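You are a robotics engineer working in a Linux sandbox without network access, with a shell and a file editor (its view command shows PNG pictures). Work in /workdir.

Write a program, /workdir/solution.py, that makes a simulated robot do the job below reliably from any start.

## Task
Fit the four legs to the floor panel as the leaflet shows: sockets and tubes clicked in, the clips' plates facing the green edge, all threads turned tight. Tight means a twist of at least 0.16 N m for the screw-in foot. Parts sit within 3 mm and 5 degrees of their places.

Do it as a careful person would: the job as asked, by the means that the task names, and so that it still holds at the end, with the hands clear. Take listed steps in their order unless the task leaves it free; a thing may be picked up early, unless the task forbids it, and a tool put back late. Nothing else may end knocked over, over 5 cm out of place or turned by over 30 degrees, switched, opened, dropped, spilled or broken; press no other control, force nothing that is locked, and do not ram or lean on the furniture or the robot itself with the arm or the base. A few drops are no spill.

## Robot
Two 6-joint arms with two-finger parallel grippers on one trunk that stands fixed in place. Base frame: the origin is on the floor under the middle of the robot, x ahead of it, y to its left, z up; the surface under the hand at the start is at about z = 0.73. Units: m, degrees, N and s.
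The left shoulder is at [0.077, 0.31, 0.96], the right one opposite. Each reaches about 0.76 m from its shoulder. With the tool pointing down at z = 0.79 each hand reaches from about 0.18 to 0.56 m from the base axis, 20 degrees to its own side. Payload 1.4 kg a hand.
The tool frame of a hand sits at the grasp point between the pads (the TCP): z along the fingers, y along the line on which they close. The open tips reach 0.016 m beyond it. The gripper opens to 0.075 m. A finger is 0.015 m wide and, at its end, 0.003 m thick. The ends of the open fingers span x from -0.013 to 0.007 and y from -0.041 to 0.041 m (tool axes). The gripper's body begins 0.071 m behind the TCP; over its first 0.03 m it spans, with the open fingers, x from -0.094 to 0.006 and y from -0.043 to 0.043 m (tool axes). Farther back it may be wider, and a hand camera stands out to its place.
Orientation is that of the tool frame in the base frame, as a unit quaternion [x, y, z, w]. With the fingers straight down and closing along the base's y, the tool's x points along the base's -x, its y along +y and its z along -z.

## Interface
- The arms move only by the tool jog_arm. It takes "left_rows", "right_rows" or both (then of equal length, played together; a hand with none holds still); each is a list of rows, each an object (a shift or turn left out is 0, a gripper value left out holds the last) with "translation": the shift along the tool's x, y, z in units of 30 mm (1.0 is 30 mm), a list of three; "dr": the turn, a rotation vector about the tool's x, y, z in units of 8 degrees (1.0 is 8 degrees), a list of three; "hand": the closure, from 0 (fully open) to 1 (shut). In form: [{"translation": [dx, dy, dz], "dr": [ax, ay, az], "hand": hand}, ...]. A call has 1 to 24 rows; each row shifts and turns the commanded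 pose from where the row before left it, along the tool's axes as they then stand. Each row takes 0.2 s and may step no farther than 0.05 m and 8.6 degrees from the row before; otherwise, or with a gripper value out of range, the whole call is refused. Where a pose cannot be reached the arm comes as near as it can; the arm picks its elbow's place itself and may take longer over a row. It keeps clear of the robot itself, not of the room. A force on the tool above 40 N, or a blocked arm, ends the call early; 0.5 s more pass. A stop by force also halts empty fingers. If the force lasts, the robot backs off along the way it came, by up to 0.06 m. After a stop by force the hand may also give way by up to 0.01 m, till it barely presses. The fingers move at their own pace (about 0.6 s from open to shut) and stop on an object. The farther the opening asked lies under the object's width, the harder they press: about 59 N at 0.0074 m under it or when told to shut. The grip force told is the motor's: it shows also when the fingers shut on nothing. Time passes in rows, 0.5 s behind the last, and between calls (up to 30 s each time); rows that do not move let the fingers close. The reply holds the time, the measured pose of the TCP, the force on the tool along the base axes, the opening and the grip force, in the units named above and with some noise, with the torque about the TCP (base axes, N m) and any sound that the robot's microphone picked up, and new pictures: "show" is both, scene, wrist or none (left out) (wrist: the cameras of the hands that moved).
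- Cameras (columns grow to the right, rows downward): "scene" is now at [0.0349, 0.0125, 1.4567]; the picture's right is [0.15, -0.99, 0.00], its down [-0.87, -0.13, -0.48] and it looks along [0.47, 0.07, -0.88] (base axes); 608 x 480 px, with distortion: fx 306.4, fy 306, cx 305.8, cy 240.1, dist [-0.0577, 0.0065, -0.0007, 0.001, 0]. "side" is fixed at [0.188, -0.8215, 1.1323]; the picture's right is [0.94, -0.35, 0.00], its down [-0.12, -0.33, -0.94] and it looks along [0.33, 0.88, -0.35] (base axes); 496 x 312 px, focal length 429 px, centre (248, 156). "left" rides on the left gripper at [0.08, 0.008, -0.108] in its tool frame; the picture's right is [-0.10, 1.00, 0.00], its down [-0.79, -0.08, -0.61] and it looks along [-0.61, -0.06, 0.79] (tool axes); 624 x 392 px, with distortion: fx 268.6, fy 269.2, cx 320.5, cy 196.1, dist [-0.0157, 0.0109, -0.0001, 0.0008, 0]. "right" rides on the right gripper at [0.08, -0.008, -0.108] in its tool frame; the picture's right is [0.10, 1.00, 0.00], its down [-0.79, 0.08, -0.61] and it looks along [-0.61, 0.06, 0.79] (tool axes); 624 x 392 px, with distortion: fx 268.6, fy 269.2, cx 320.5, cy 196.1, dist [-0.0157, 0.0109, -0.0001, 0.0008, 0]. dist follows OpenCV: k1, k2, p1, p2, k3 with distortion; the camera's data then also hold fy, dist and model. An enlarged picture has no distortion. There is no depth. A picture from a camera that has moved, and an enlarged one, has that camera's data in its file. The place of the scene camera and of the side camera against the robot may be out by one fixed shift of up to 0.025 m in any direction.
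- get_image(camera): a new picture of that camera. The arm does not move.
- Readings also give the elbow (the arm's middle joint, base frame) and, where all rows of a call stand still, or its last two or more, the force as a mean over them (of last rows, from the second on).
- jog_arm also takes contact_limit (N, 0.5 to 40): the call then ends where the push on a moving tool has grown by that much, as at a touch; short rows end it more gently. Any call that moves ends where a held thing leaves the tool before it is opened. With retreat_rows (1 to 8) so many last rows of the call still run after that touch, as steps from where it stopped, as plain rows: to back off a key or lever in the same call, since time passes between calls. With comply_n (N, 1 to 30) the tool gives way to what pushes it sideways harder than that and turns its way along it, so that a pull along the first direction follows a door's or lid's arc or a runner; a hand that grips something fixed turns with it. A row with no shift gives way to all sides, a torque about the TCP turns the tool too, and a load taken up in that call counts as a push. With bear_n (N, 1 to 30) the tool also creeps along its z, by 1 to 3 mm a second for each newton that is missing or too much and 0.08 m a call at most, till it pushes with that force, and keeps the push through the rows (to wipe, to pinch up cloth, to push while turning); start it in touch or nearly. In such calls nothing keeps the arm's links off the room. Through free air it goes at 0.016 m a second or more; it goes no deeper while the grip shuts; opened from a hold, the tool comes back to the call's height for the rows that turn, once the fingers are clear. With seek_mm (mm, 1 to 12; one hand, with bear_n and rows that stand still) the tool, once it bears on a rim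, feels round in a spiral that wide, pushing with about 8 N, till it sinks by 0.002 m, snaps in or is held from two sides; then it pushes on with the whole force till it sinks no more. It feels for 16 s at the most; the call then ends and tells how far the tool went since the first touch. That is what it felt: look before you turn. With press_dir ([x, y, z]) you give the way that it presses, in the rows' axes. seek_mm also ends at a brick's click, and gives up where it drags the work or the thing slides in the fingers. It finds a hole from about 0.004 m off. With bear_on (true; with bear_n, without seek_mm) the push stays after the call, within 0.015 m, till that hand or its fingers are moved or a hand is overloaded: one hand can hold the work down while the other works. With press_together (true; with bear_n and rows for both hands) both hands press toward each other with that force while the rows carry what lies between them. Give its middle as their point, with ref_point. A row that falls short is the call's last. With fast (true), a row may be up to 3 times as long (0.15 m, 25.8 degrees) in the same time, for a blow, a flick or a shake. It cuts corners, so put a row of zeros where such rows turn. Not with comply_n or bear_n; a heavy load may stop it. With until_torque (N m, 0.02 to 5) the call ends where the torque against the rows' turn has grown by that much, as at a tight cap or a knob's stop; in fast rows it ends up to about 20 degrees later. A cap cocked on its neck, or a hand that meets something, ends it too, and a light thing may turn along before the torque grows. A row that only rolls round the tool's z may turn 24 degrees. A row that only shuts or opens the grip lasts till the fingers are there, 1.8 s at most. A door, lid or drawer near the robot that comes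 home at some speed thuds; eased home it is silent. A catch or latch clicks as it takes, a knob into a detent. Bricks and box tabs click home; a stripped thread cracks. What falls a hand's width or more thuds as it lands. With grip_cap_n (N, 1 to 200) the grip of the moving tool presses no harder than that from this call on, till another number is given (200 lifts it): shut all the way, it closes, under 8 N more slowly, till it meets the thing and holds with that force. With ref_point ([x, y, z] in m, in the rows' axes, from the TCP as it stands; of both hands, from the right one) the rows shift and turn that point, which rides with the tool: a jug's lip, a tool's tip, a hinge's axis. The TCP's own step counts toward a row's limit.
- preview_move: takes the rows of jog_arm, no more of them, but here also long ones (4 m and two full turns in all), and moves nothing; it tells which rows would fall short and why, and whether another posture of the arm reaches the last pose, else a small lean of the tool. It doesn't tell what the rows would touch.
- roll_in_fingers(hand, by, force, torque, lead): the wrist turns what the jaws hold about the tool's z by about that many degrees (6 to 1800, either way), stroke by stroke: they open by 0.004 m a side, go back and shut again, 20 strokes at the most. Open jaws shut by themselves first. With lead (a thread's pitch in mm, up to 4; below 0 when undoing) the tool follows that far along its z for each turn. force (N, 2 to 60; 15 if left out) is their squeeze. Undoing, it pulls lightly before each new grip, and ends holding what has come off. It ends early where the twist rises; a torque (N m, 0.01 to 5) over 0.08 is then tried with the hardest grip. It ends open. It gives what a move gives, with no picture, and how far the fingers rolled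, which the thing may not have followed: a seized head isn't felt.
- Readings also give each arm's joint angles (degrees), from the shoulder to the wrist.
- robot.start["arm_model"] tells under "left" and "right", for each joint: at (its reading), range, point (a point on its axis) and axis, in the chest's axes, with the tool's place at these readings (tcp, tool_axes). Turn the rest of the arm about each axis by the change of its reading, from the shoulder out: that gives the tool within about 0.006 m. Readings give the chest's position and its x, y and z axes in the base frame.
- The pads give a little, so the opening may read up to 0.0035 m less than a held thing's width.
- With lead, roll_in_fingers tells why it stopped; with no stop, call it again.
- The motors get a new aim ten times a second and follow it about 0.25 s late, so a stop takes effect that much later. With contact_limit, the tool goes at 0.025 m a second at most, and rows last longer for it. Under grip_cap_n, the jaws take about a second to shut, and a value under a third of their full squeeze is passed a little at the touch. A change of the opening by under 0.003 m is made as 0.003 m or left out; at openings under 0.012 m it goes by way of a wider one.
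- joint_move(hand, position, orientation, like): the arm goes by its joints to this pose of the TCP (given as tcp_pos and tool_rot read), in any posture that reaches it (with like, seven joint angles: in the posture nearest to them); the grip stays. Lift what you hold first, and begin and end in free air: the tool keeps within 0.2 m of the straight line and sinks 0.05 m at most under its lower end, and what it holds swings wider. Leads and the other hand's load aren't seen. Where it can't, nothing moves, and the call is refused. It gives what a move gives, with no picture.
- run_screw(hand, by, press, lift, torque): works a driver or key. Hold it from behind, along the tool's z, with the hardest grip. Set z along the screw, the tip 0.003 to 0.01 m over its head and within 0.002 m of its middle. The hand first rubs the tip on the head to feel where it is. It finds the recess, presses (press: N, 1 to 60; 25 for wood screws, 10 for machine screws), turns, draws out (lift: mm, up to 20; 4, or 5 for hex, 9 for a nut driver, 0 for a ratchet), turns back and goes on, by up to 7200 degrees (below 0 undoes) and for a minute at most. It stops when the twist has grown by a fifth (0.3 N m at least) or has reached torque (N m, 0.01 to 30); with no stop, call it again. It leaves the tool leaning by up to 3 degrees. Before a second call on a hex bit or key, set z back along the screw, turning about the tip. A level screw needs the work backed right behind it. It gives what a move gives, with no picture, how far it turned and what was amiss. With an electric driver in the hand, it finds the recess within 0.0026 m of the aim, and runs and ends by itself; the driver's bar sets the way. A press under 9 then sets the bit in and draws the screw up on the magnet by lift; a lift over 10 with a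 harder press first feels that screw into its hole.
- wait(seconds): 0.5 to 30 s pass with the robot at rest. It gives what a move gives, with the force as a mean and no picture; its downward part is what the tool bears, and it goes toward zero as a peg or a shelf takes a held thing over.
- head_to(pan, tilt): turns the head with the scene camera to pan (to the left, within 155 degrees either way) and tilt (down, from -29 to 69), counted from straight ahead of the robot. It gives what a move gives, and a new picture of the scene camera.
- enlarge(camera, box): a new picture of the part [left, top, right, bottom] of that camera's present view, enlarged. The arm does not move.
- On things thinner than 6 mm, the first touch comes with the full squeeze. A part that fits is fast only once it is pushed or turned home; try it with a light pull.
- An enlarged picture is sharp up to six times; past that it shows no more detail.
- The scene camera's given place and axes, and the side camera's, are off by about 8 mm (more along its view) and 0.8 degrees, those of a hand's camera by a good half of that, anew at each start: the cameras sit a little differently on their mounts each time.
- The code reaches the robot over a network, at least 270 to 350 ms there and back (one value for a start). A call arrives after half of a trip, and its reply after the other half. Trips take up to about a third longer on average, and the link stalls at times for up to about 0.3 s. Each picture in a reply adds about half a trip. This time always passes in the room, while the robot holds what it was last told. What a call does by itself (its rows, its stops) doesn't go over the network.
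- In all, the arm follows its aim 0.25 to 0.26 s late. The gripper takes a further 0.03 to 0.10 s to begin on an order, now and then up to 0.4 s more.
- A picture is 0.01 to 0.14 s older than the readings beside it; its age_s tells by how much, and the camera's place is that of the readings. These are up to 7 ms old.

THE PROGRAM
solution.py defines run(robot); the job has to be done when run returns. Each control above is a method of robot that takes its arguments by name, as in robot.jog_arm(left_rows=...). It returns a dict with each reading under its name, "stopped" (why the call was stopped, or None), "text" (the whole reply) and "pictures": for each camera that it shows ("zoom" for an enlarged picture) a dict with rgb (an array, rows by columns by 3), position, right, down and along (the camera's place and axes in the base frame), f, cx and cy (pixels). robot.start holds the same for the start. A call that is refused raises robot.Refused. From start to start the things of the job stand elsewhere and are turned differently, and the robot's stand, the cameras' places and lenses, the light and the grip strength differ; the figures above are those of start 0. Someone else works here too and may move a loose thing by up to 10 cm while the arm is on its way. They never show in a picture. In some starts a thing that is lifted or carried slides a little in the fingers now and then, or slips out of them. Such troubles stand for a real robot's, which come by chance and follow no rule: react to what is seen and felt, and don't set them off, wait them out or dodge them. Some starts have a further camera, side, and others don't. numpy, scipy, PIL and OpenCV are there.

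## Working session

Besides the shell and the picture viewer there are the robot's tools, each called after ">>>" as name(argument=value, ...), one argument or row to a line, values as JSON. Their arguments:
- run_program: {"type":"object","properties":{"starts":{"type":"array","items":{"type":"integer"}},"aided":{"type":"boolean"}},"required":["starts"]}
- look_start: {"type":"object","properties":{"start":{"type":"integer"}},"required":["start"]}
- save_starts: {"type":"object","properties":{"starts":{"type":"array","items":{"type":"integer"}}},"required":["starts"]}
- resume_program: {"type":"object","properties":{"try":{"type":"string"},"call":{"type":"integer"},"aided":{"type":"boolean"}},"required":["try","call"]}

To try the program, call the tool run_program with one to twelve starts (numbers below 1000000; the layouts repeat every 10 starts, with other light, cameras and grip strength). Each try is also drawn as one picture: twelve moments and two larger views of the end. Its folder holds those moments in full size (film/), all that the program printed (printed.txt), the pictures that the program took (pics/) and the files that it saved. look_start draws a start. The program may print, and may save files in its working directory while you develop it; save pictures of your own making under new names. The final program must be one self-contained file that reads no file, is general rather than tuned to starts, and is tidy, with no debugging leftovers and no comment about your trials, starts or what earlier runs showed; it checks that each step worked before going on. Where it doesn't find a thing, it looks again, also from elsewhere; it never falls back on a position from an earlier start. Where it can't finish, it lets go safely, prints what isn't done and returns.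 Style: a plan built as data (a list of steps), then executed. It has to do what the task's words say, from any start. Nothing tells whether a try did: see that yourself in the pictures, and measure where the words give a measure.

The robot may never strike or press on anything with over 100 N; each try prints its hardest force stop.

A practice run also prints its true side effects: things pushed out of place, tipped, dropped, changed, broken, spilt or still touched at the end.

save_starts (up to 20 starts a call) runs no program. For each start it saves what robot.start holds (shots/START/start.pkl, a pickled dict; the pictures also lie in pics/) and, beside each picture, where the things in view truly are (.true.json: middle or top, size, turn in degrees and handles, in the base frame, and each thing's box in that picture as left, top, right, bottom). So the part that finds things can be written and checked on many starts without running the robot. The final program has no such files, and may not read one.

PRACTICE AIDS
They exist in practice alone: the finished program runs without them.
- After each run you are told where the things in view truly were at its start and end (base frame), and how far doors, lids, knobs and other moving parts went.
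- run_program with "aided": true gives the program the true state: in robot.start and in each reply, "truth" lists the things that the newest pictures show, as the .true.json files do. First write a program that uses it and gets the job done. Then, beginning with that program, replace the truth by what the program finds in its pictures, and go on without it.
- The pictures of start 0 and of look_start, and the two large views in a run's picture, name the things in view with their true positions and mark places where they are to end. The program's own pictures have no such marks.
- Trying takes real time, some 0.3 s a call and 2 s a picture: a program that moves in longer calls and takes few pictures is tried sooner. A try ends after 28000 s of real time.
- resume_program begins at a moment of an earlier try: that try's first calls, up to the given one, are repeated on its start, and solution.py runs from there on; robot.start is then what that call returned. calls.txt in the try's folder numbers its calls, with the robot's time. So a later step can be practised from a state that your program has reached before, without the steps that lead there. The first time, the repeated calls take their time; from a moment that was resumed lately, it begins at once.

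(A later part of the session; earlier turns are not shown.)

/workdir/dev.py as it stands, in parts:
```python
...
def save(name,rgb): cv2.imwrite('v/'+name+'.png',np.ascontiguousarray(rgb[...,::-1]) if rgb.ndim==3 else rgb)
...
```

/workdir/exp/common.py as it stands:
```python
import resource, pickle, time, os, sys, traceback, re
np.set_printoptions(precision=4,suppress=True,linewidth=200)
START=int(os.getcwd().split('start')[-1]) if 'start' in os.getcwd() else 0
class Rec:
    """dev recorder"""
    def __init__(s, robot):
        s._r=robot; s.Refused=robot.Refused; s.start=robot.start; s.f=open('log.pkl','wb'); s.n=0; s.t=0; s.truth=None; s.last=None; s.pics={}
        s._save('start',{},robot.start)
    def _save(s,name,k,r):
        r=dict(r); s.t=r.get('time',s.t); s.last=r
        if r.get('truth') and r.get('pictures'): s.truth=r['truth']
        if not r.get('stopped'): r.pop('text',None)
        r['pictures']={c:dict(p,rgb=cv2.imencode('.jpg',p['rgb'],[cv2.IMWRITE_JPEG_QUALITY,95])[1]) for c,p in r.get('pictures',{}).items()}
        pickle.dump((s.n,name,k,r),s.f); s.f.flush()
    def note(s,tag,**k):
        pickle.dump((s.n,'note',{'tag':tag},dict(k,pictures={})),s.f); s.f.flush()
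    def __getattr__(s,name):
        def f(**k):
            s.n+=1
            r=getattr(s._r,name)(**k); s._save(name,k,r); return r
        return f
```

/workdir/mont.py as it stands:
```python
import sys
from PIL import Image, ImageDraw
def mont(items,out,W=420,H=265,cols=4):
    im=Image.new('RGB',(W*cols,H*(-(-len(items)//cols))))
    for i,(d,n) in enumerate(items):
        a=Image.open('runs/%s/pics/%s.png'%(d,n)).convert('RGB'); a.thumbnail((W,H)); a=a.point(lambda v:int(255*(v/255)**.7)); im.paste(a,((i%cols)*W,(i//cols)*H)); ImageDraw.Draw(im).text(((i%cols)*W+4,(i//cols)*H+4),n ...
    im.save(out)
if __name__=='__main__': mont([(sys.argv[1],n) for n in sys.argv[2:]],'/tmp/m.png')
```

View /workdir/runs/036_start5454/film.png

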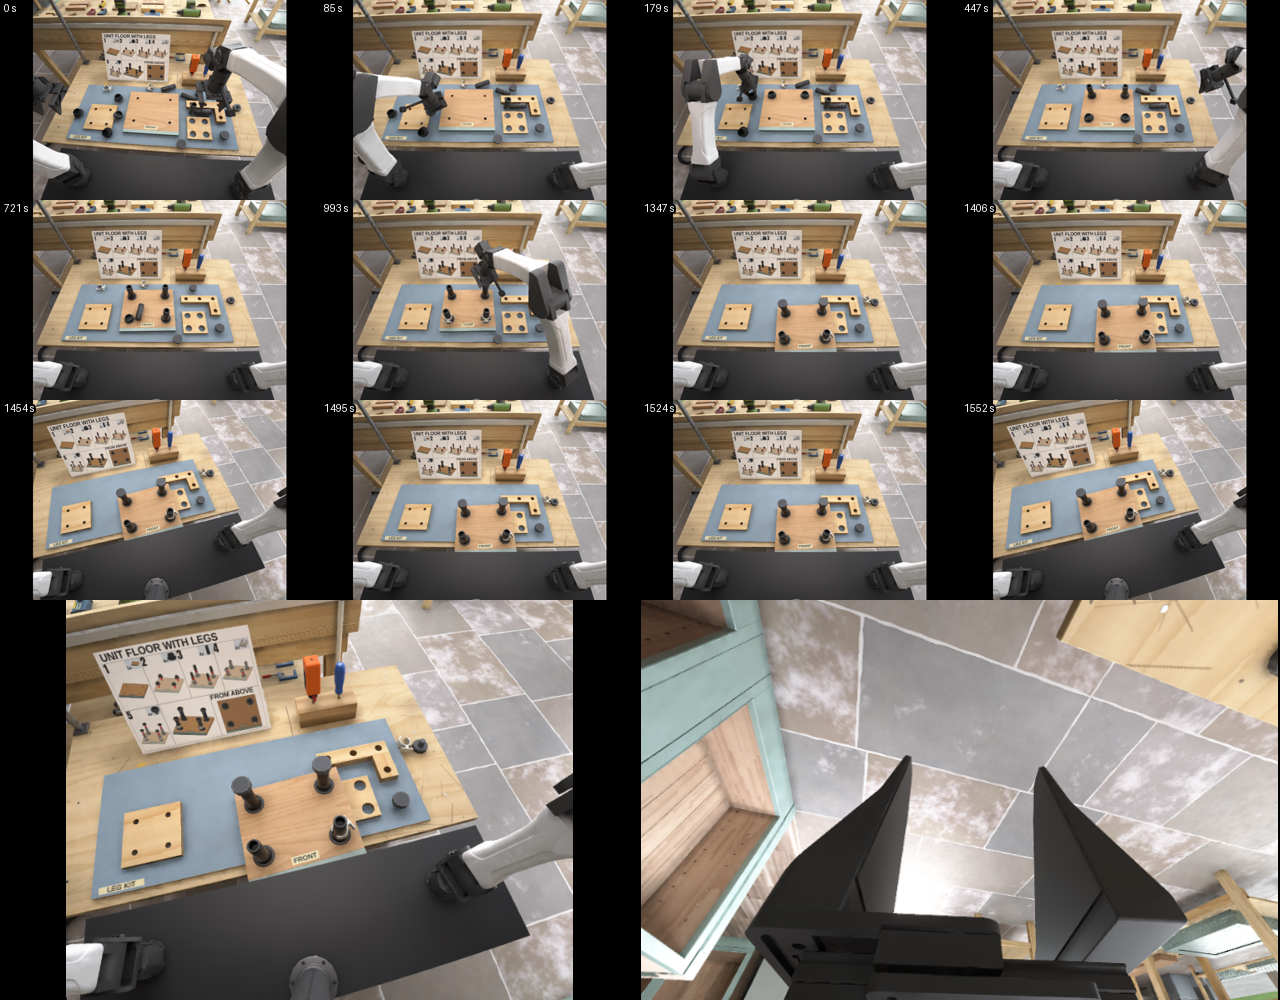

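```bash
cd /workdir; head -c 600 runs/036_start5454/calls.txt; echo; awk '{print substr($0,1,150)}' runs/036_start5454/calls.txt | grep -n -v enlarge | sed -n '380,520p' | cut -c1-130
```

```text
1 1.5 s joint_move
2 3.7 s joint_move
3 5.2 s head_to
4 6.8 s head_to
5 7.5 s enlarge
6 8.1 s enlarge
7 8.6 s enlarge
8 9.2 s enlarge
9 9.7 s enlarge
10 10.2 s enlarge
11 10.8 s enlarge
12 11.3 s enlarge
13 11.9 s enlarge
14 12.5 s enlarge
15 32.3 s jog_arm
16 35.9 s jog_arm
17 40.7 s jog_arm
18 44.4 s jog_arm
19 49.7 s jog_arm
20 50.8 s joint_move
21 55.2 s jog_arm
22 58.6 s jog_arm
23 63.2 s jog_arm
24 66.9 s jog_arm
25 68.9 s jog_arm
26 71.8 s jog_arm
27 72.4 s enlarge
28 74.3 s jog_arm
29 75.8 s jog_arm
30 77.3 s jog_arm
31 79.5 s jog_arm
32 81.0 s jog_arm
33 83.2 s jog_arm
34 85.1 s jog_a
451:451 882.8 s joint_move
452:452 887.6 s jog_arm
453:453 892.3 s jog_arm
455:455 894.9 s jog_arm
456:456 896.4 s jog_arm
457:457 898.5 s jog_arm
458:458 899.9 s jog_arm
459:459 901.7 s jog_arm
460:460 903.6 s jog_arm
461:461 908.3 s jog_arm
463:463 910.7 s jog_arm
464:464 912.2 s jog_arm
465:465 913.5 s jog_arm
467:467 915.9 s jog_arm
468:468 918.1 s jog_arm
469:469 920.2 s jog_arm
470:470 923.3 s jog_arm
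471:471 924.8 s jog_arm
472:472 926.4 s jog_arm
473:473 928.1 s jog_arm
474:474 930.6 s jog_arm
475:475 931.9 s jog_arm
477:477 937.9 s jog_arm
478:478 939.0 s joint_move
479:479 943.0 s jog_arm
480:480 946.7 s jog_arm
482:482 949.4 s jog_arm
483:483 951.0 s jog_arm
484:484 952.4 s jog_arm
485:485 954.5 s jog_arm
486:486 956.1 s jog_arm
487:487 957.9 s jog_arm
488:488 959.7 s jog_arm
489:489 963.6 s jog_arm
491:491 965.8 s jog_arm
492:492 967.3 s jog_arm
493:493 968.5 s jog_arm
495:495 971.2 s jog_arm
496:496 972.8 s jog_arm
497:497 974.3 s jog_arm
498:498 976.4 s jog_arm
499:499 978.0 s jog_arm
500:500 979.5 s jog_arm
501:501 981.0 s jog_arm
502:502 982.7 s jog_arm
503:503 985.3 s jog_arm
504:504 987.1 s jog_arm
506:506 989.6 s jog_arm
507:507 991.1 s jog_arm
508:508 993.3 s jog_arm
509:509 994.8 s jog_arm
510:510 996.9 s jog_arm
511:511 999.8 s jog_arm
512:512 1001.4 s jog_arm
513:513 1006.2 s jog_arm
514:514 1008.5 s jog_arm
515:515 1011.5 s jog_arm
516:516 1014.4 s jog_arm
517:517 1016.1 s jog_arm
518:518 1020.8 s jog_arm
519:519 1023.0 s jog_arm
520:520 1026.0 s jog_arm
521:521 1028.9 s jog_arm
522:522 1030.6 s jog_arm
523:523 1035.3 s jog_arm
524:524 1037.4 s jog_arm
525:525 1040.5 s jog_arm
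526:526 1043.4 s jog_arm
527:527 1045.2 s jog_arm
528:528 1050.0 s jog_arm
529:529 1052.1 s jog_arm
530:530 1055.3 s jog_arm
531:531 1058.1 s jog_arm
532:532 1059.8 s jog_arm
533:533 1064.5 s jog_arm
534:534 1066.6 s jog_arm
535:535 1069.8 s jog_arm
536:536 1072.7 s jog_arm
537:537 1074.4 s jog_arm
538:538 1079.2 s jog_arm
539:539 1081.3 s jog_arm
540:540 1084.3 s jog_arm
541:541 1087.3 s jog_arm
542:542 1089.1 s jog_arm
543:543 1093.8 s jog_arm
544:544 1096.1 s jog_arm
545:545 1099.3 s jog_arm
546:546 1102.2 s jog_arm
547:547 1103.8 s jog_arm
548:548 1108.6 s jog_arm
549:549 1110.5 s jog_arm
550:550 1113.5 s jog_arm
551:551 1116.1 s jog_arm
552:552 1117.8 s jog_arm
553:553 1119.3 s jog_arm
554:554 1121.0 s jog_arm
555:555 1125.7 s jog_arm
556:556 1127.7 s jog_arm
557:557 1129.4 s jog_arm
558:558 1131.1 s jog_arm
559:559 1132.9 s jog_arm
560:560 1134.6 s jog_arm
561:561 1136.3 s jog_arm
562:562 1138.0 s jog_arm
563:563 1139.7 s jog_arm
564:564 1141.5 s jog_arm
565:565 1143.2 s jog_arm
566:566 1144.9 s jog_arm
567:567 1146.4 s jog_arm
568:568 1147.9 s jog_arm
569:569 1149.4 s jog_arm
570:570 1150.9 s jog_arm
571:571 1152.5 s jog_arm
572:572 1154.2 s jog_arm
573:573 1158.9 s jog_arm
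574:574 1161.0 s jog_arm
575:575 1162.5 s jog_arm
576:576 1164.0 s jog_arm
577:577 1165.6 s jog_arm
578:578 1167.1 s jog_arm
579:579 1169.2 s jog_arm
580:580 1170.7 s jog_arm
581:581 1172.2 s jog_arm
582:582 1173.9 s jog_arm
583:583 1176.2 s jog_arm
584:584 1180.5 s jog_arm
585:585 1184.6 s jog_arm
586:586 1185.7 s joint_move
587:587 1190.0 s jog_arm
588:588 1193.9 s jog_arm
590:590 1196.4 s jog_arm
591:591 1197.8 s jog_arm
592:592 1200.0 s jog_arm
593:593 1201.5 s jog_arm
594:594 1203.2 s jog_arm
595:595 1205.1 s jog_arm
596:596 1209.0 s jog_arm
597:597 1212.7 s jog_arm
599:599 1214.9 s jog_arm
600:600 1216.5 s jog_arm
601:601 1218.0 s jog_arm
```

```bash
cd /workdir; cat pt.py; ls runs/036_start5454/pics | grep png | sort -n | grep -v zoom | tr '\n' ' '; cat runs/036_start5454/pics/998_scene.json
```

```text
"""panel pose through an unaided run, from the wrist pictures"""
from cv2_ import *
import os
run=sys.argv[1]; s=int(run.split('start')[1])%10; O=shift(-PANELS[s][0]+.001,-PANELS[s][1],0)
b=Bench(O); b.parts=[Part(k,b.seat(k,l),'fitted',l) for k,l in ORDER]
class C: bench=b
names=sorted((f[:-4] for f in os.listdir('runs/%s/pics'%run) if f.endswith(('left.png','right.png'))),key=lambda n:int(n.split('_')[0]))
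out=[]
for n in names[4:]:
    p=pic(run,n); v=View(p,O@stated_camera(p)); piv=v.eye+v.camera[:3,2]*.15
    side=n.split('_')[1]; Cell.hide_parts(C,v); v.hidden[250:,100:540]=1; v.hidden[120:,220:440]=1
    try:
        search_camera(v,b.panel,piv,.008,2.5); r=locate_camera(v,b.panel,piv,spread(.01,3),.006,(16,12,8,5,3,2))
    except Exception: continue
    if r[2].support>.7 and r[3].support>.8 and len(r[3].hit)>35 and len(r[2].hit)>60: b.move_panel(r[0]); out.append('%s%s(%.0f %.0f %.1f)'%(n.split('_')[0],side[0],*r[0][:2,3]*1e3,np.arctan2(r[0][1,0],r[0][0,0])/DEG))
print(run,' '.join(out))
000_left.png 000_right.png 000_scene.png 000_side.png 003_scene.png 004_scene.png 016_right.png 018_right.png 019_right.png 021_right.png 025_left.png 027_left.png 028_left.png 030_left.png 033_left.png 045_left.png 054_left.png 066_left.png 075_left.png 081_left.png 099_left.png 109_left.png 116_left.png 128_left.png 136_left.png 144_left.png 167_left.png 177_left.png 192_right.png 200_right.png 207_right.png 227_left.png 237_left.png 243_left.png 260_right.png 267_right.png 275_right.png 297_right.png 321_right.png 330_right.png 337_right.png 347_right.png 353_right.png 365_right.png 368_right.png 382_scene.png 394_left.png 410_scene.png 421_left.png 431_left.png 442_left.png 452_left.png 457_left.png 469_left.png 478_left.png 486_left.png 496_left.png 502_left.png 511_left.png 515_left.png 525_left.png 531_right.png 540_right.png 544_right.png 555_right.png 643_left.png 652_left.png 659_left.png 673_left.png 713_scene.png 724_scene.png 740_scene.png 756_scene.png 767_scene.png 783_scene.png 799_scene.png 810_scene.png 826_scene.png 842_scene.png 853_scene.png 869_scene.png 885_scene.png 896_scene.png 912_scene.png 928_scene.png 939_scene.png 955_scene.png 971_scene.png 982_scene.png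 998_scene.png {"position": [0.0292, -0.0188, 1.4532], "right": [-0.2429, -0.97, 0.0], "down": [-0.8718, 0.2183, -0.4386], "along": [0.4255, -0.1066, -0.8987], "f": 329.4, "cx": 305.8, "cy": 240.1, "fy": 328.9, "dist": [-0.0577, 0.0065, -0.0007, 0.001, 0], "model": "radial", "age_s": 0.1}
```

```bash
cd /workdir; python mont.py 036_start5454 442_left 452_left 457_left 469_left 478_left 486_left 496_left 502_left 511_left 515_left 525_left 531_right 540_right 544_right 555_right 643_left 652_left 659_left 673_left 713_scene; sed -n '600,680p' runs/036_start5454/calls.txt | awk '{printf "%s:%s:%s ", $1,$2,substr($4,1,3)}'; ls runs/036_start5454/pics | grep png | sort -n | awk -F_ '$1>640 && $1<716' | tr '\n' ' '
```

```text
600:1216.5:jog 601:1218.0:jog 602:1219.5:jog 603:1221.0:jog 604:1222.3:jog 605:1222.9:enl 606:1225.1:jog 607:1226.6:jog 608:1228.1:jog 609:1229.6:jog 610:1231.1:jog 611:1233.2:jog 612:1235.0:jog 613:1236.5:jog 614:1238.0:jog 615:1239.7:jog 616:1242.0:jog 617:1246.4:jog 618:1247.0:enl 619:1249.3:jog 620:1250.8:jog 621:1252.3:jog 622:1254.4:jog 623:1255.9:jog 624:1258.2:jog 625:1261.2:jog 626:1262.9:jog 627:1267.8:jog 628:1269.8:jog 629:1272.9:jog 630:1275.9:jog 631:1277.4:jog 632:1282.1:jog 633:1284.4:jog 634:1287.6:jog 635:1290.4:jog 636:1292.1:jog 637:1296.9:jog 638:1299.1:jog 639:1302.2:jog 640:1305.1:jog 641:1306.8:jog 642:1311.6:jog 643:1313.9:jog 644:1317.0:jog 645:1320.0:jog 646:1321.7:jog 647:1326.3:jog 648:1328.8:jog 649:1331.8:jog 650:1333.6:jog 651:1335.2:jog 652:1337.0:jog 653:1339.8:jog 654:1344.1:jog 655:1345.3:joi 656:1346.7:hea 657:1347.2:enl 658:1347.8:enl 659:1348.4:enl 660:1349.0:enl 661:1349.5:enl 662:1350.1:enl 663:1350.7:enl 664:1351.3:enl 665:1351.8:enl 666:1352.4:enl 667:1354.4:hea 668:1354.9:enl 669:1355.5:enl 670:1356.0:enl 671:1356.6:enl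 672:1357.2:enl 673:1357.8:enl 674:1358.4:enl 675:1359.0:enl 676:1359.5:enl 677:1360.1:enl 678:1360.7:enl 679:1361.3:enl 680:1361.8:enl 643_left.png 644_zoom.png 652_left.png 653_zoom.png 659_left.png 660_zoom.png 673_left.png 674_zoom.png 713_scene.png 714_zoom.png 715_zoom.png 
```

View /tmp/m.png

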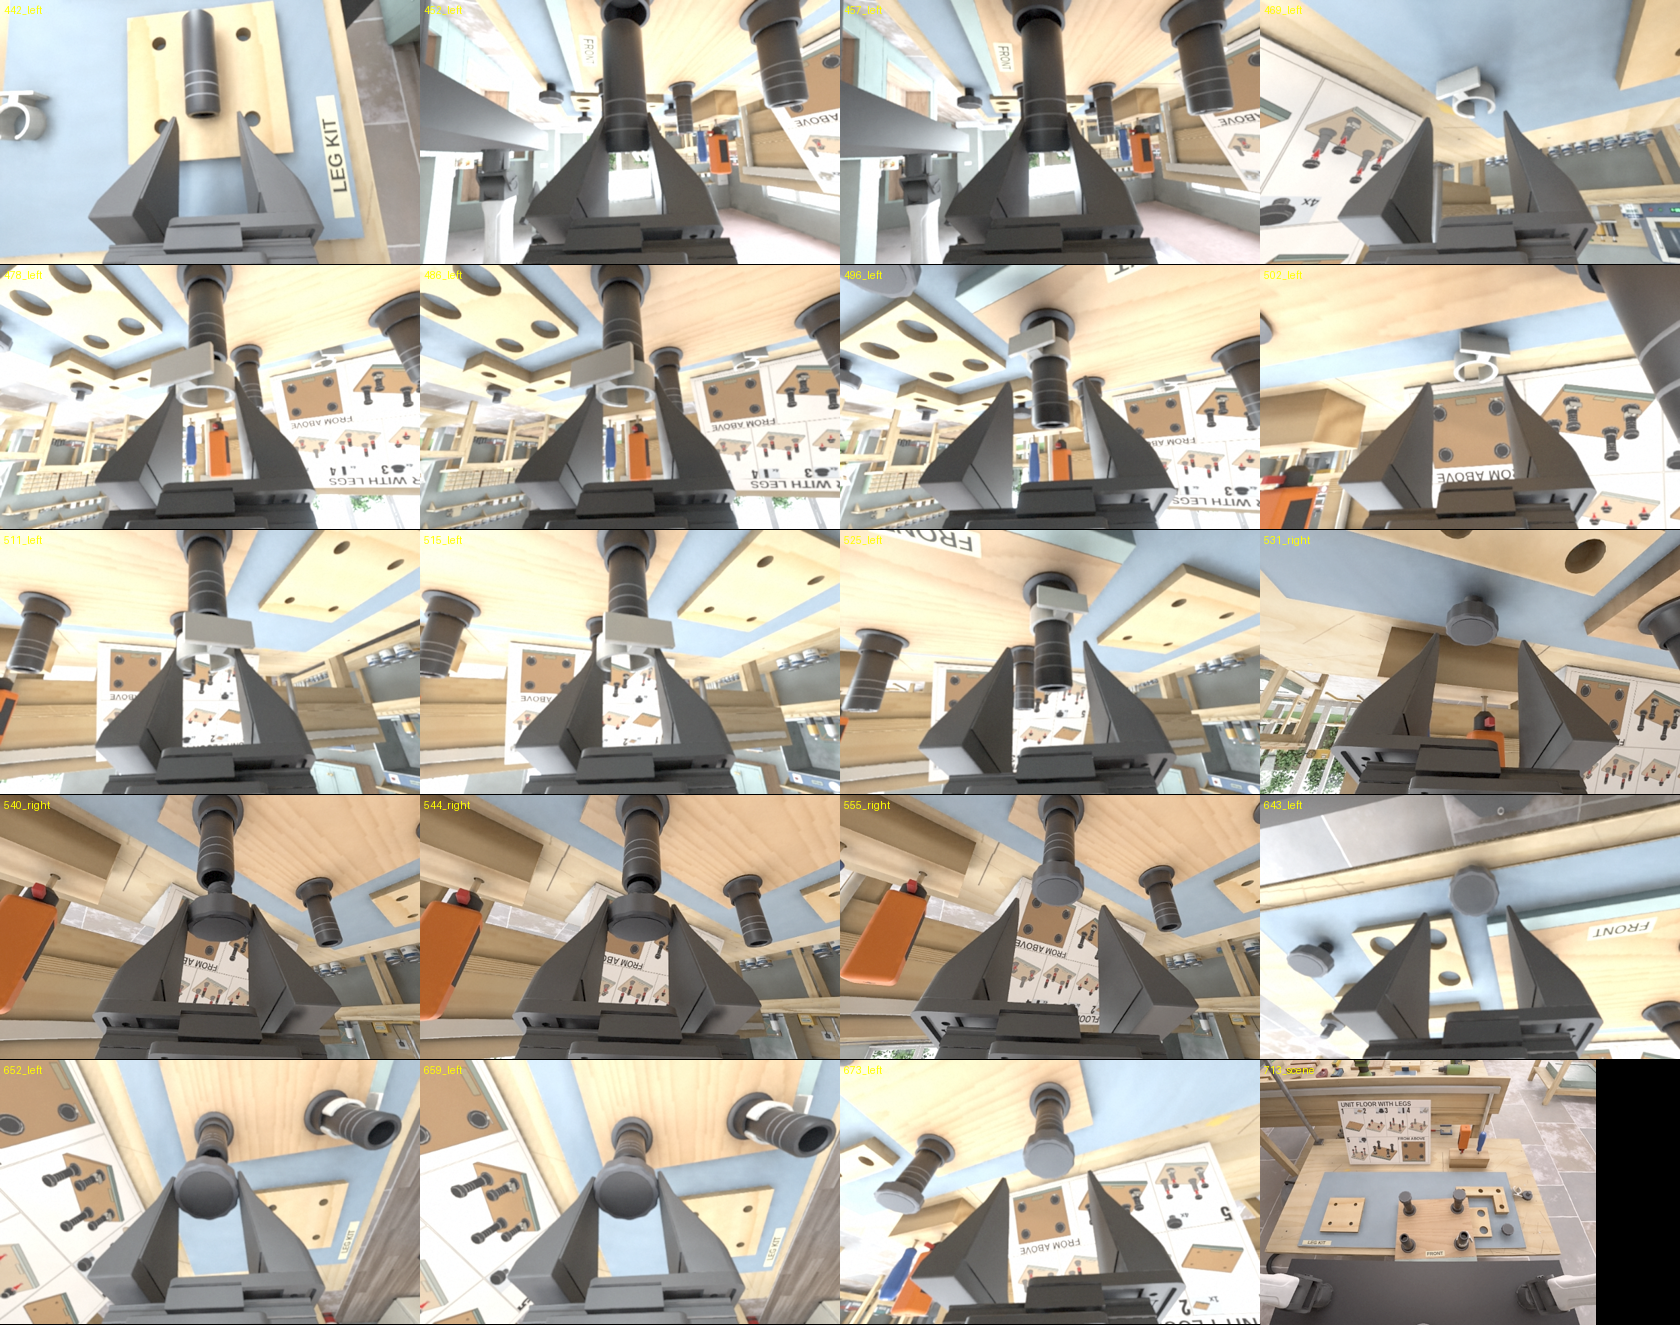

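```bash
cd /workdir; python - <<'E'
from PIL import Image
a=Image.open('runs/036_start5454/pics/713_scene.png').convert('RGB').crop((90,180,520,400)).resize((1290,660),Image.LANCZOS)
b=Image.open('runs/036_start5454/pics/410_scene.png').convert('RGB').crop((90,180,520,400)).resize((1290,660),Image.LANCZOS)
im=Image.new('RGB',(1290,1320)); im.paste(b,(0,0)); im.paste(a,(0,660)); im.save('/tmp/m.png')
E
python mont.py 036_start5454 714_zoom 715_zoom 716_zoom 717_zoom 718_zoom 719_zoom 720_zoom 721_zoom 722_zoom 723_zoom; cp /tmp/m.png /tmp/m2.png; python - <<'E'
from PIL import Image
a=Image.open('/workdir/runs/036_start5454/pics/713_scene.png').convert('RGB').crop((90,180,520,400)).resize((1290,660),Image.LANCZOS)
b=Image.open('/workdir/runs/036_start5454/pics/410_scene.png').convert('RGB').crop((90,180,520,400)).resize((1290,660),Image.LANCZOS)
im=Image.new('RGB',(1290,1320)); im.paste(b,(0,0)); im.paste(a,(0,660)); im.save('/tmp/m.png')
E
```

```text
(no output)
```

View /tmp/m.png

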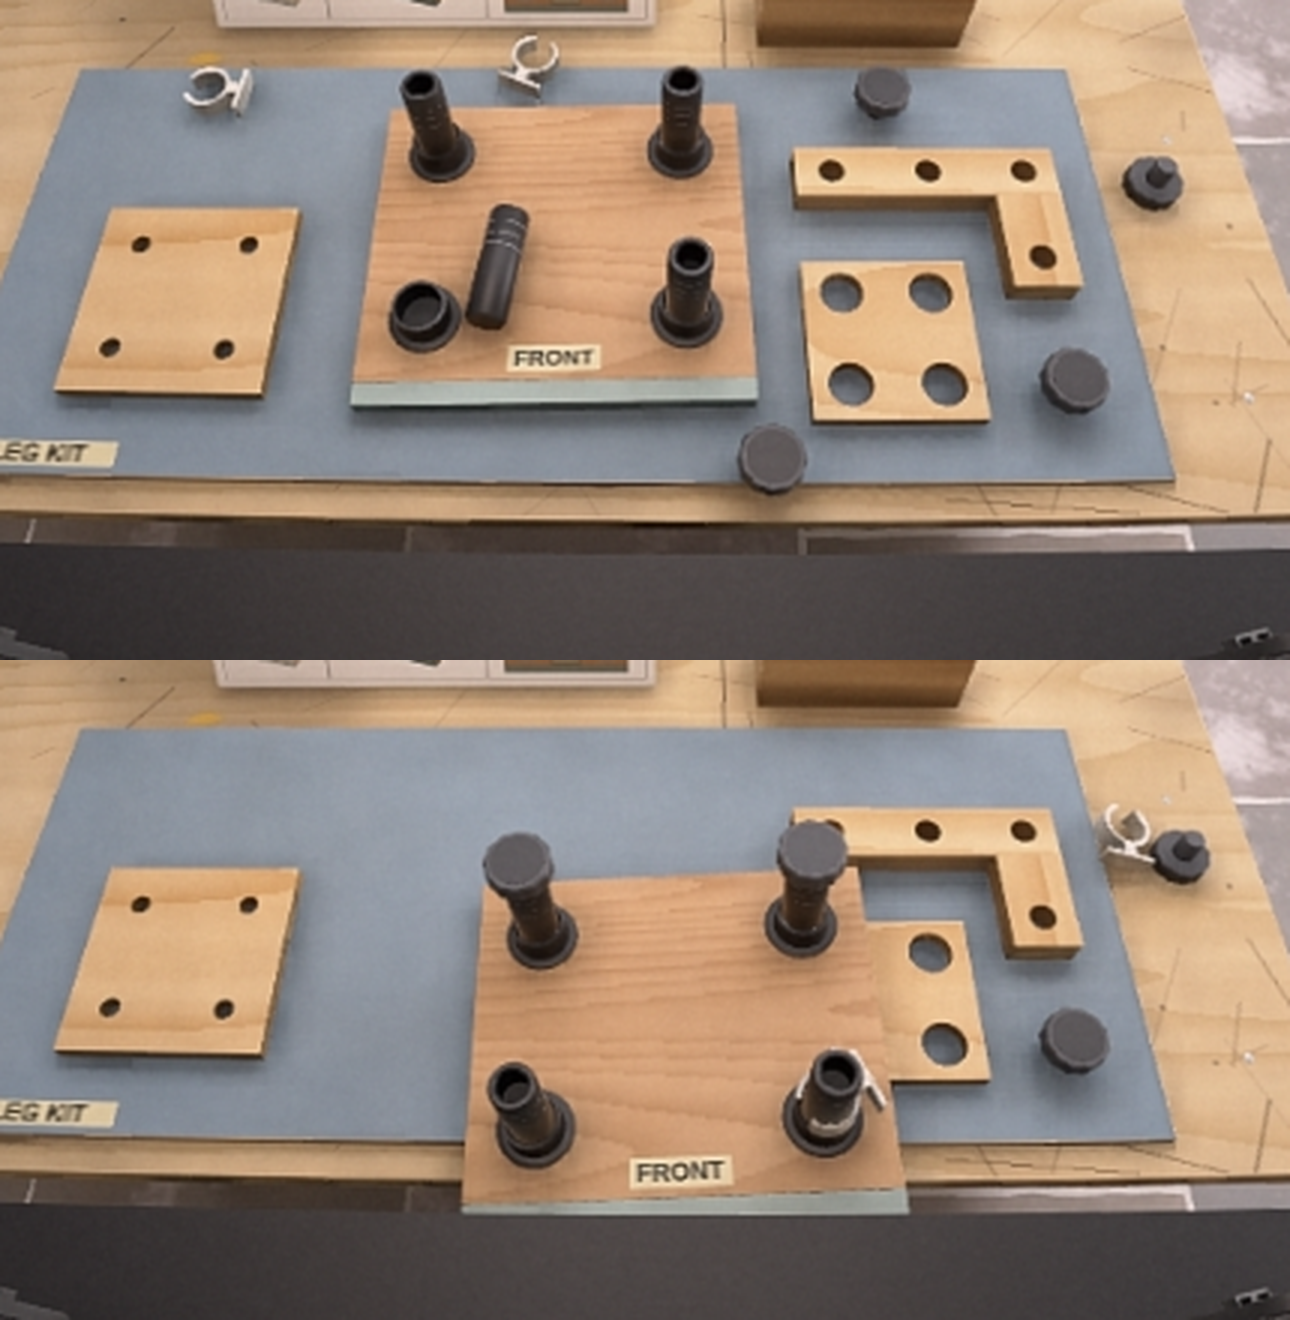

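View /tmp/m2.png

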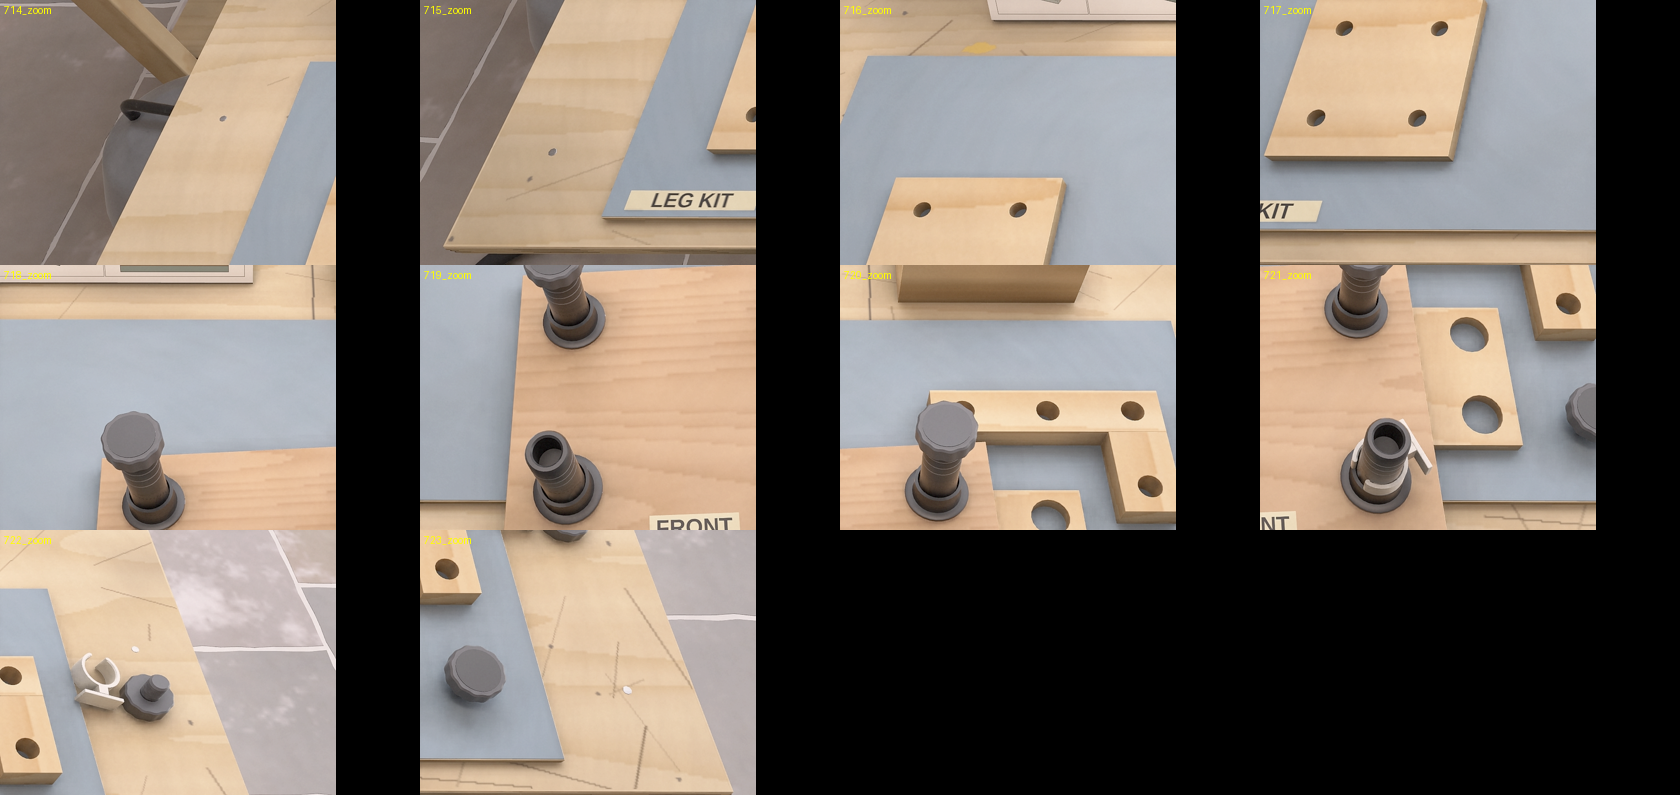

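```bash
cd /workdir; cat tr.py; cat exp/opt.py; cat mk.sh; ls exp; ls runs/035_start97 runs/027_start70
```

```text
from dev import *
# tr.py run name x y : how the thing nearest to board place (x,y in mm) moved
run=sys.argv[1]; s=int(run.split('start')[1])%10; O=np.array([PANELS[s][0]-.001,PANELS[s][1],0]); L=load(run,False); off=int(sys.argv[2])
for spec in sys.argv[3:]:
    name,x,y=spec.split(','); last=None; out=[]
    for n,nm,k,r in L:
        if r.get('truth') and r.get('pictures'):
            ts=[t for t in r['truth'] if name in t['name'] and np.hypot(*((np.array(t['centre'])-O)[:2]*1e3-[float(x),float(y)]))<25]
            if ts:
                t=ts[0]; cur=(tuple(((np.array(t['centre'])-O)*1e3).round().astype(int).tolist()),t['yaw'],t.get('tilt'))
                if cur!=last: out.append('%d:%s y%d t%s'%(n+off*(n<0),' '.join(map(str,cur[0])),cur[1],cur[2])); last=cur
    print(spec,' | '.join(out))
MOST_TROUBLES=8
#!/bin/bash
# mk.sh expfile... : build solution.py from src + dev helpers
cd /workdir; cat src/*.py exp/common.py exp/dbg.py "$@" > solution.py; python -m py_compile solution.py
askew.py
common.py
dbg.py
e1.py
e10.py
e2.py
e3.py
e4.py
e5.py
e6.py
e7.py
e8.py
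e9.py
h7.py
lean.py
opt.py
push.py
simple.py
runs/027_start70:
calls.txt
ck
dbg
film
film.png
log.pkl
log.txt
pics
printed.txt
solution.py

runs/035_start97:
calls.txt
ck
dbg
film
film.png
log.pkl
log.txt
pics
printed.txt
solution.py
```

```bash
cd /workdir; cat exp/dbg.py; cat exp/common.py
```

```text
PANELS={0:(.476,.11),1:(.476,-.04),2:(.526,.06),3:(.476,.11),4:(.426,.06),5:(.426,.01),6:(.476,.11),7:(.476,-.09),8:(.476,.01),9:(.426,.11)}
ORIGIN=np.array([PANELS[START%10][0]-.001,PANELS[START%10][1],0])
KINDS={'leg socket':'socket','leg tube':'tube','plinth clip':'clip','screw-in foot':'foot'}
G=globals(); REC=None; LOG=None; LAST={}; RESUME=None; STOP_AFTER=None; MOST_TROUBLES=99; CELL=None
def six(d): return '(%s|%s)'%(' '.join('%.1f'%x for x in d[:3]*1e3),' '.join('%.1f'%x for x in d[3:]/DEG))
def mm(p): return '('+' '.join('%.1f'%(x*1e3) for x in p)+')'
def dg(p): return '('+' '.join('%.1f'%(x/DEG) for x in p)+')'
def log(*a): print('%4d %4.0f'%(REC.n,REC.t),*a,file=LOG,flush=True)
def overlay(view,shape,T,im=None):
    if im is None:
        im=(255*np.minimum(view.rgb/255.,1)**.6).astype(np.uint8); im[view.hidden>0]=im[view.hidden>0]*[1,.8,1]
    P,t,K=shape.edges(apply(inverse(T),view.eye)); uv=view.project(apply(T,P)); ok=view.shows(uv)
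    for (u,v),k in zip(uv[ok],K[ok]): cv2.circle(im,(int(u*8),int(v*8)),6,[(255,0,0),(0,255,0),(255,255,0),(255,0,255)][k],-1,cv2.LINE_AA,3)
    return im
def dump(name,im): os.makedirs('dbg',exist_ok=True); cv2.imwrite('dbg/%04d_%s.jpg'%(REC.n,name),im[...,::-1],[cv2.IMWRITE_JPEG_QUALITY,88])
def vs_truth(kind,T):
    t=[t for t in REC.truth or [] if KINDS.get(t['name'])==kind]
    if not t: return ''
    m=apply(T,SHAPES[kind].middle); t=min(t,key=lambda t:norm(np.array(t['centre'])-ORIGIN-m))
    return 'ERR%s tilt %.1f/%s'%(mm(m-t['centre']+ORIGIN),angle(T[:3,2],EZ)/DEG,t.get('tilt'))+(' yaw %.1f/%s'%(np.arctan2(T[1,0],T[0,0])/DEG,t['yaw']+90) if kind=='clip' else '')
def hook(owner,name):
    def deco(f):
        old=G[name] if owner is None else getattr(owner,name)
        def new(*a,**k): return f(old,*a,**k)
        G.__setitem__(name,new) if owner is None else setattr(owner,name,new)
    return deco
@hook(None,'fit')
def _(old,shape,view,*a,**k):
    r=old(shape,view,*a,**k); LAST.setdefault('fits',[]).append((view,r)); LAST['fits']=LAST['fits'][-60:]; return r
@hook(None,'locate_camera')
def _(old,view,*a,**k):
    r=old(view,*a,**k); LAST['loc']=(view,r); LAST['nloc']=LAST.get('nloc',0)+1; return r
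@hook(Cell,'fix')
def _(old,c,arm,leg=None):
    LAST['nloc']=0; c.wrist_view(arm); before=arm.model.camera(arm.q); ok=old(c,arm,leg); v,(panel,cov,e1,e2)=LAST['loc']
    log('    fix',arm.side[0],'OK' if ok else 'FAILED','x%d'%LAST['nloc'],'%.2f/%d %.2f/%d'%(e1.support,len(e1.hit),e2.support,len(e2.hit)),'surprise',six(mismatch(before,v.camera,arm.tool[:3,3])),'sd',mm(np.sqrt(np.diag(cov)[:3])),'panel',mm(panel[:2,3]),'%.1f'%(np.arctan2(panel[1,0],panel[0,0])/DEG))
    if not ok or LAST['nloc']>1: dump('fix',overlay(v,PANEL_EDGES,panel,overlay(v,FIXTURE_EDGES,np.eye(4))))
    return ok
@hook(Cell,'fix_mount')
def _(old,c,arm):
    ok=old(c,arm); log('    mount',ok,'%.2f'%max(r.edges.support for v,r in LAST['fits'][-3:]),six(arm.model.x[12:])); return ok
def shares(e): return 'sup %.2f/%d o%.2f c%.2f'%(e.support,len(e.hit),e.share(OUTLINE),e.share(CREASE,STRIPE))
@hook(Cell,'sight')
def _(old,c,arm,part):
    LAST['fits']=[]; local=arm.model.local; before=part.pose; ok=old(c,arm,part)
    if not LAST['fits']: log('    sight COVERED'); return ok
    v,r=next(((v,r) for v,r in LAST['fits'] if r.pose is part.pose),LAST['fits'][0])
    log('    sight',part.kind,ok,'x%d'%len(LAST['fits']),shares(r.edges),'slide %.1f'%(1e3*norm((arm.model.local@inverse(local))[:3,3])),'moved',six(mismatch(before,part.pose,part.middle)),vs_truth(part.kind,part.pose))
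    REC.note('sight',kind=part.kind,before=before,pose=part.pose,camera=v.camera,hidden=np.packbits(v.hidden))
    dump('sight',overlay(v,part.shape,r.pose if part.pose is before else part.pose)); return ok
@hook(Cell,'look_in_hand')
def _(old,c,arm):
    LAST['fits']=[]; before=arm.grip; part=arm.held
    try: return old(c,arm)
    finally:
        if LAST['fits']:
            v,r=next(((v,r) for v,r in LAST['fits'] if r.pose is arm.grip),LAST['fits'][0])
            log('    hand',part.kind,'x%d'%len(LAST['fits']),shares(r.edges),'moved',six(mismatch(before,arm.grip,PAD)),'sd',six(np.sqrt(np.diag(r.covariance))),'w',arm.width,vs_truth(part.kind,arm.tool@arm.grip))
            REC.note('hand',kind=part.kind,before=before,pose=arm.grip,camera=v.camera,hidden=np.packbits(v.hidden)); dump('hand',overlay(v,part.shape,r.pose))
@hook(Arm,'settle')
def _(old,arm,*a,**k):
    n=REC.n; e=old(arm,*a,**k)
    if 'above' in k or e>2*MM: log('    settle %.1f in %d'%(e*1e3,REC.n-n),'q3 %.0f'%(arm.q[2]/DEG))
    return e
@hook(Arm,'bear')
def _(old,arm,T,point,force):
    old(arm,T,point,force); log('    bear %.0f'%force,'off',mm(apply(arm.tool,point)-apply(T,point)),'turn %.1f'%(norm(between(T,arm.tool)[3:])/DEG),'F',arm.reply[arm.side+'_wrist_force'],arm.reply.get('heard',''))
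@hook(Arm,'push')
def _(old,arm,point,forces):
    old(arm,point,forces)
    if arm.reply.get('heard'): log('    push %.0f'%max(forces),arm.reply.get('heard',''))
    LAST['push']=max(LAST.get('push',0),max(forces))
@hook(None,'press_home')
def _(old,arm):
    LAST['push']=0
    try: old(arm)
    finally: log('  pressed',arm.held.kind,'to %.0f'%LAST['push'],'clicked',arm.clicked,'firmest %.0f'%firmest_push(arm.side,arm.q))
@hook(Arm,'grasp')
def _(old,arm,opening,force=200):
    off=between(arm.wanted,arm.tool); old(arm,opening,force)
    if opening==0 and force==200: log('    shut w',arm.width,'off',six(off))
@hook(Arm,'send')
def _(old,arm,*a,**k):
    old(arm,*a,**k)
    if arm.reply.get('heard') and 'snap' not in str(arm.reply['heard']): log('    HEARD',arm.reply['heard'])
@hook(Arm,'_read')
def _(old,arm,reply): arm.reply=reply; old(arm,reply)
@hook(Arm,'twist')
def _(old,arm):
    t=old(arm); LAST['screw'].append('%d:%d'%(arm.held.turned/DEG,t*100)); return t
@hook(None,'screw_in')
def _(old,*a,**k):
    LAST['screw']=[]
    try: old(*a,**k)
    finally: log('  twists',' '.join(LAST.pop('screw')))
@hook(None,'plan_strokes')
def _(old,*a):
    r=old(*a); log('  strokes',r[0].side,'lean %d'%round(r[1].lean/DEG),'%d'%round((r[2]-r[3])/DEG)); return r
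@hook(None,'take')
def _(old,c,arm,part,grasp):
    log('  take',part.kind,mm(part.middle),'t%d'%round(angle(part.pose[:3,2],EZ)/DEG),arm.side,'h%d lean %d'%(round(apply(grasp.tool,PAD)[2]*1e3),round(grasp.lean/DEG)))
    ok=old(c,arm,part,grasp)
    if not ok: log('  REPLAN')
    return ok
@hook(None,'carry_out')
def _(old,c,m,leg):
    log('  move cost %.0f'%m.cost,'to leg' if m.place is None else 'to '+mm(m.place[:3,3])+' t%d'%round(angle(m.place[:3,2],EZ)/DEG)); return old(c,m,leg)
@hook(Cell,'head_view')
def _(old,c,pan,tilt):
    try: v=old(c,pan,tilt); LAST['head']=v.copy(); return v
    finally:
        v,(panel,cov,e1,e2)=LAST['loc']; log('    head',pan,tilt,'%.2f/%d %.2f/%d'%(e1.support,len(e1.hit),e2.support,len(e2.hit)),'panel',mm(panel[:2,3]),'%.1f'%(np.arctan2(panel[1,0],panel[0,0])/DEG))
@hook(Finder,'seated')
def _(old,f,kind,seat):
    g=old(f,kind,seat); log('    seated',kind,mm(seat[:2,3]),'%.2f'%g.score,six(mismatch(seat,g.pose,seat[:3,3]))); return g
@hook(Finder,'search')
def _(old,f,*a):
    gs=old(f,*a); log('    found',' '.join('%s%.2f'%(g.kind[0],g.score) for g in gs)); return gs
@hook(Cell,'search')
def _(old,c,view,*a):
    v=view.copy(); old(c,view,*a); im=overlay(v,PANEL_EDGES,c.bench.panel)
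    for p in c.bench.parts: im=overlay(v,p.shape,p.pose,im)
    dump('search',cv2.resize(im,None,fx=min(1,1500/im.shape[1]),fy=min(1,1500/im.shape[1]),interpolation=cv2.INTER_AREA)); log('    missing',{k:c.bench.missing(k) for k in SEATS if c.bench.missing(k)})
@hook(None,'recover')
def _(old,c):
    e=sys.exc_info()[1]
    if e is not None: LAST['troubles']=LAST.get('troubles',0)+1; log('TROUBLE',repr(e),' < '.join(f.name for f in traceback.extract_tb(e.__traceback__)[::-1] if f.name not in('_','new')))
    old(c)
@hook(None,'clear_hand')
def _(old,c,arm):
    try: old(c,arm)
    except Exception as e: log('TROUBLE in clear_hand',repr(e)); raise
class Enough(BaseException): pass
def plain(c):
    parts=c.bench.parts
    return {'n':REC.n,'parts':[dict(vars(p)) for p in parts],'bench':dict(vars(c.bench),parts=None),'head':c.head_frame,'random':c.random,
      'arms':{s:(dict(vars(a),robot=None,model=None,picture=None,reply=dict(a.reply,pictures={}),held=parts.index(a.held) if a.held in parts else None),dict(vars(a.model))) for s,a in c.arms.items()}}
def restore(run,n):
    d=pickle.load(open('/workdir/runs/%s/ck/%d.pkl'%(run,n),'rb')); REC.n=n
    c=Cell.__new__(Cell); c.robot=REC; c.arms={}; parts=[Part(**p) for p in d['parts']]; c.head_frame=d['head']; c.random=d['random']
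    for s,(a,m) in d['arms'].items():
        A=Arm.__new__(Arm); A.adrift=99; A.__dict__.update(a); A.robot=REC; A.model=Calibration.__new__(Calibration); A.model.__dict__.update(m); A.held=None if a['held'] is None else parts[a['held']]; c.arms[s]=A
    c.bench=Bench.__new__(Bench); c.bench.__dict__.update(d['bench']); c.bench.parts=parts
    return c
@hook(None,'make_plan')
def _(old):
    plan=old()
    def wrapped(i,step,action):
        def f(c,*a,**k):
            if STOP_AFTER is not None and i>STOP_AFTER or LAST.get('troubles',0)>=MOST_TROUBLES: raise Enough()
            if c.bench and i: os.makedirs('ck',exist_ok=True); pickle.dump(plain(c),open('ck/%d.pkl'%REC.n,'wb'))
            log('STEP',i,step.text,'cpu %.0f'%time.process_time(),'rss %d'%(resource.getrusage(0).ru_maxrss/1e3)); action(c,*a,**k)
        return f
    for i,step in enumerate(plan): step.action=wrapped(i,step,step.action)
    if RESUME: plan[0].passed=True; plan[5].passed=CELL.bench.on_leg('tube',0) is not None
    return plan
_run=run
def run(robot):
    global REC,LOG,CELL,Cell
    REC=Rec(robot); LOG=open('log.txt','w')
    if RESUME:
        CELL=restore(*RESUME); Real=Cell; Cell=lambda robot:CELL
    try: _run(REC)
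    except Enough: pass
    except Exception: log('CRASH',traceback.format_exc()); raise
    finally:
        log('END cpu %.0f'%time.process_time()); print('calls',REC.n,'time %.0f'%REC.t,'cpu %.0f'%time.process_time())
import resource, pickle, time, os, sys, traceback, re
np.set_printoptions(precision=4,suppress=True,linewidth=200)
START=int(os.getcwd().split('start')[-1]) if 'start' in os.getcwd() else 0
class Rec:
    """dev recorder"""
    def __init__(s, robot):
        s._r=robot; s.Refused=robot.Refused; s.start=robot.start; s.f=open('log.pkl','wb'); s.n=0; s.t=0; s.truth=None; s.last=None; s.pics={}
        s._save('start',{},robot.start)
    def _save(s,name,k,r):
        r=dict(r); s.t=r.get('time',s.t); s.last=r
        if r.get('truth') and r.get('pictures'): s.truth=r['truth']
        if not r.get('stopped'): r.pop('text',None)
        r['pictures']={c:dict(p,rgb=cv2.imencode('.jpg',p['rgb'],[cv2.IMWRITE_JPEG_QUALITY,95])[1]) for c,p in r.get('pictures',{}).items()}
        pickle.dump((s.n,name,k,r),s.f); s.f.flush()
    def note(s,tag,**k):
        pickle.dump((s.n,'note',{'tag':tag},dict(k,pictures={})),s.f); s.f.flush()
    def __getattr__(s,name):
        def f(**k):
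            s.n+=1
            r=getattr(s._r,name)(**k); s._save(name,k,r); return r
        return f
```

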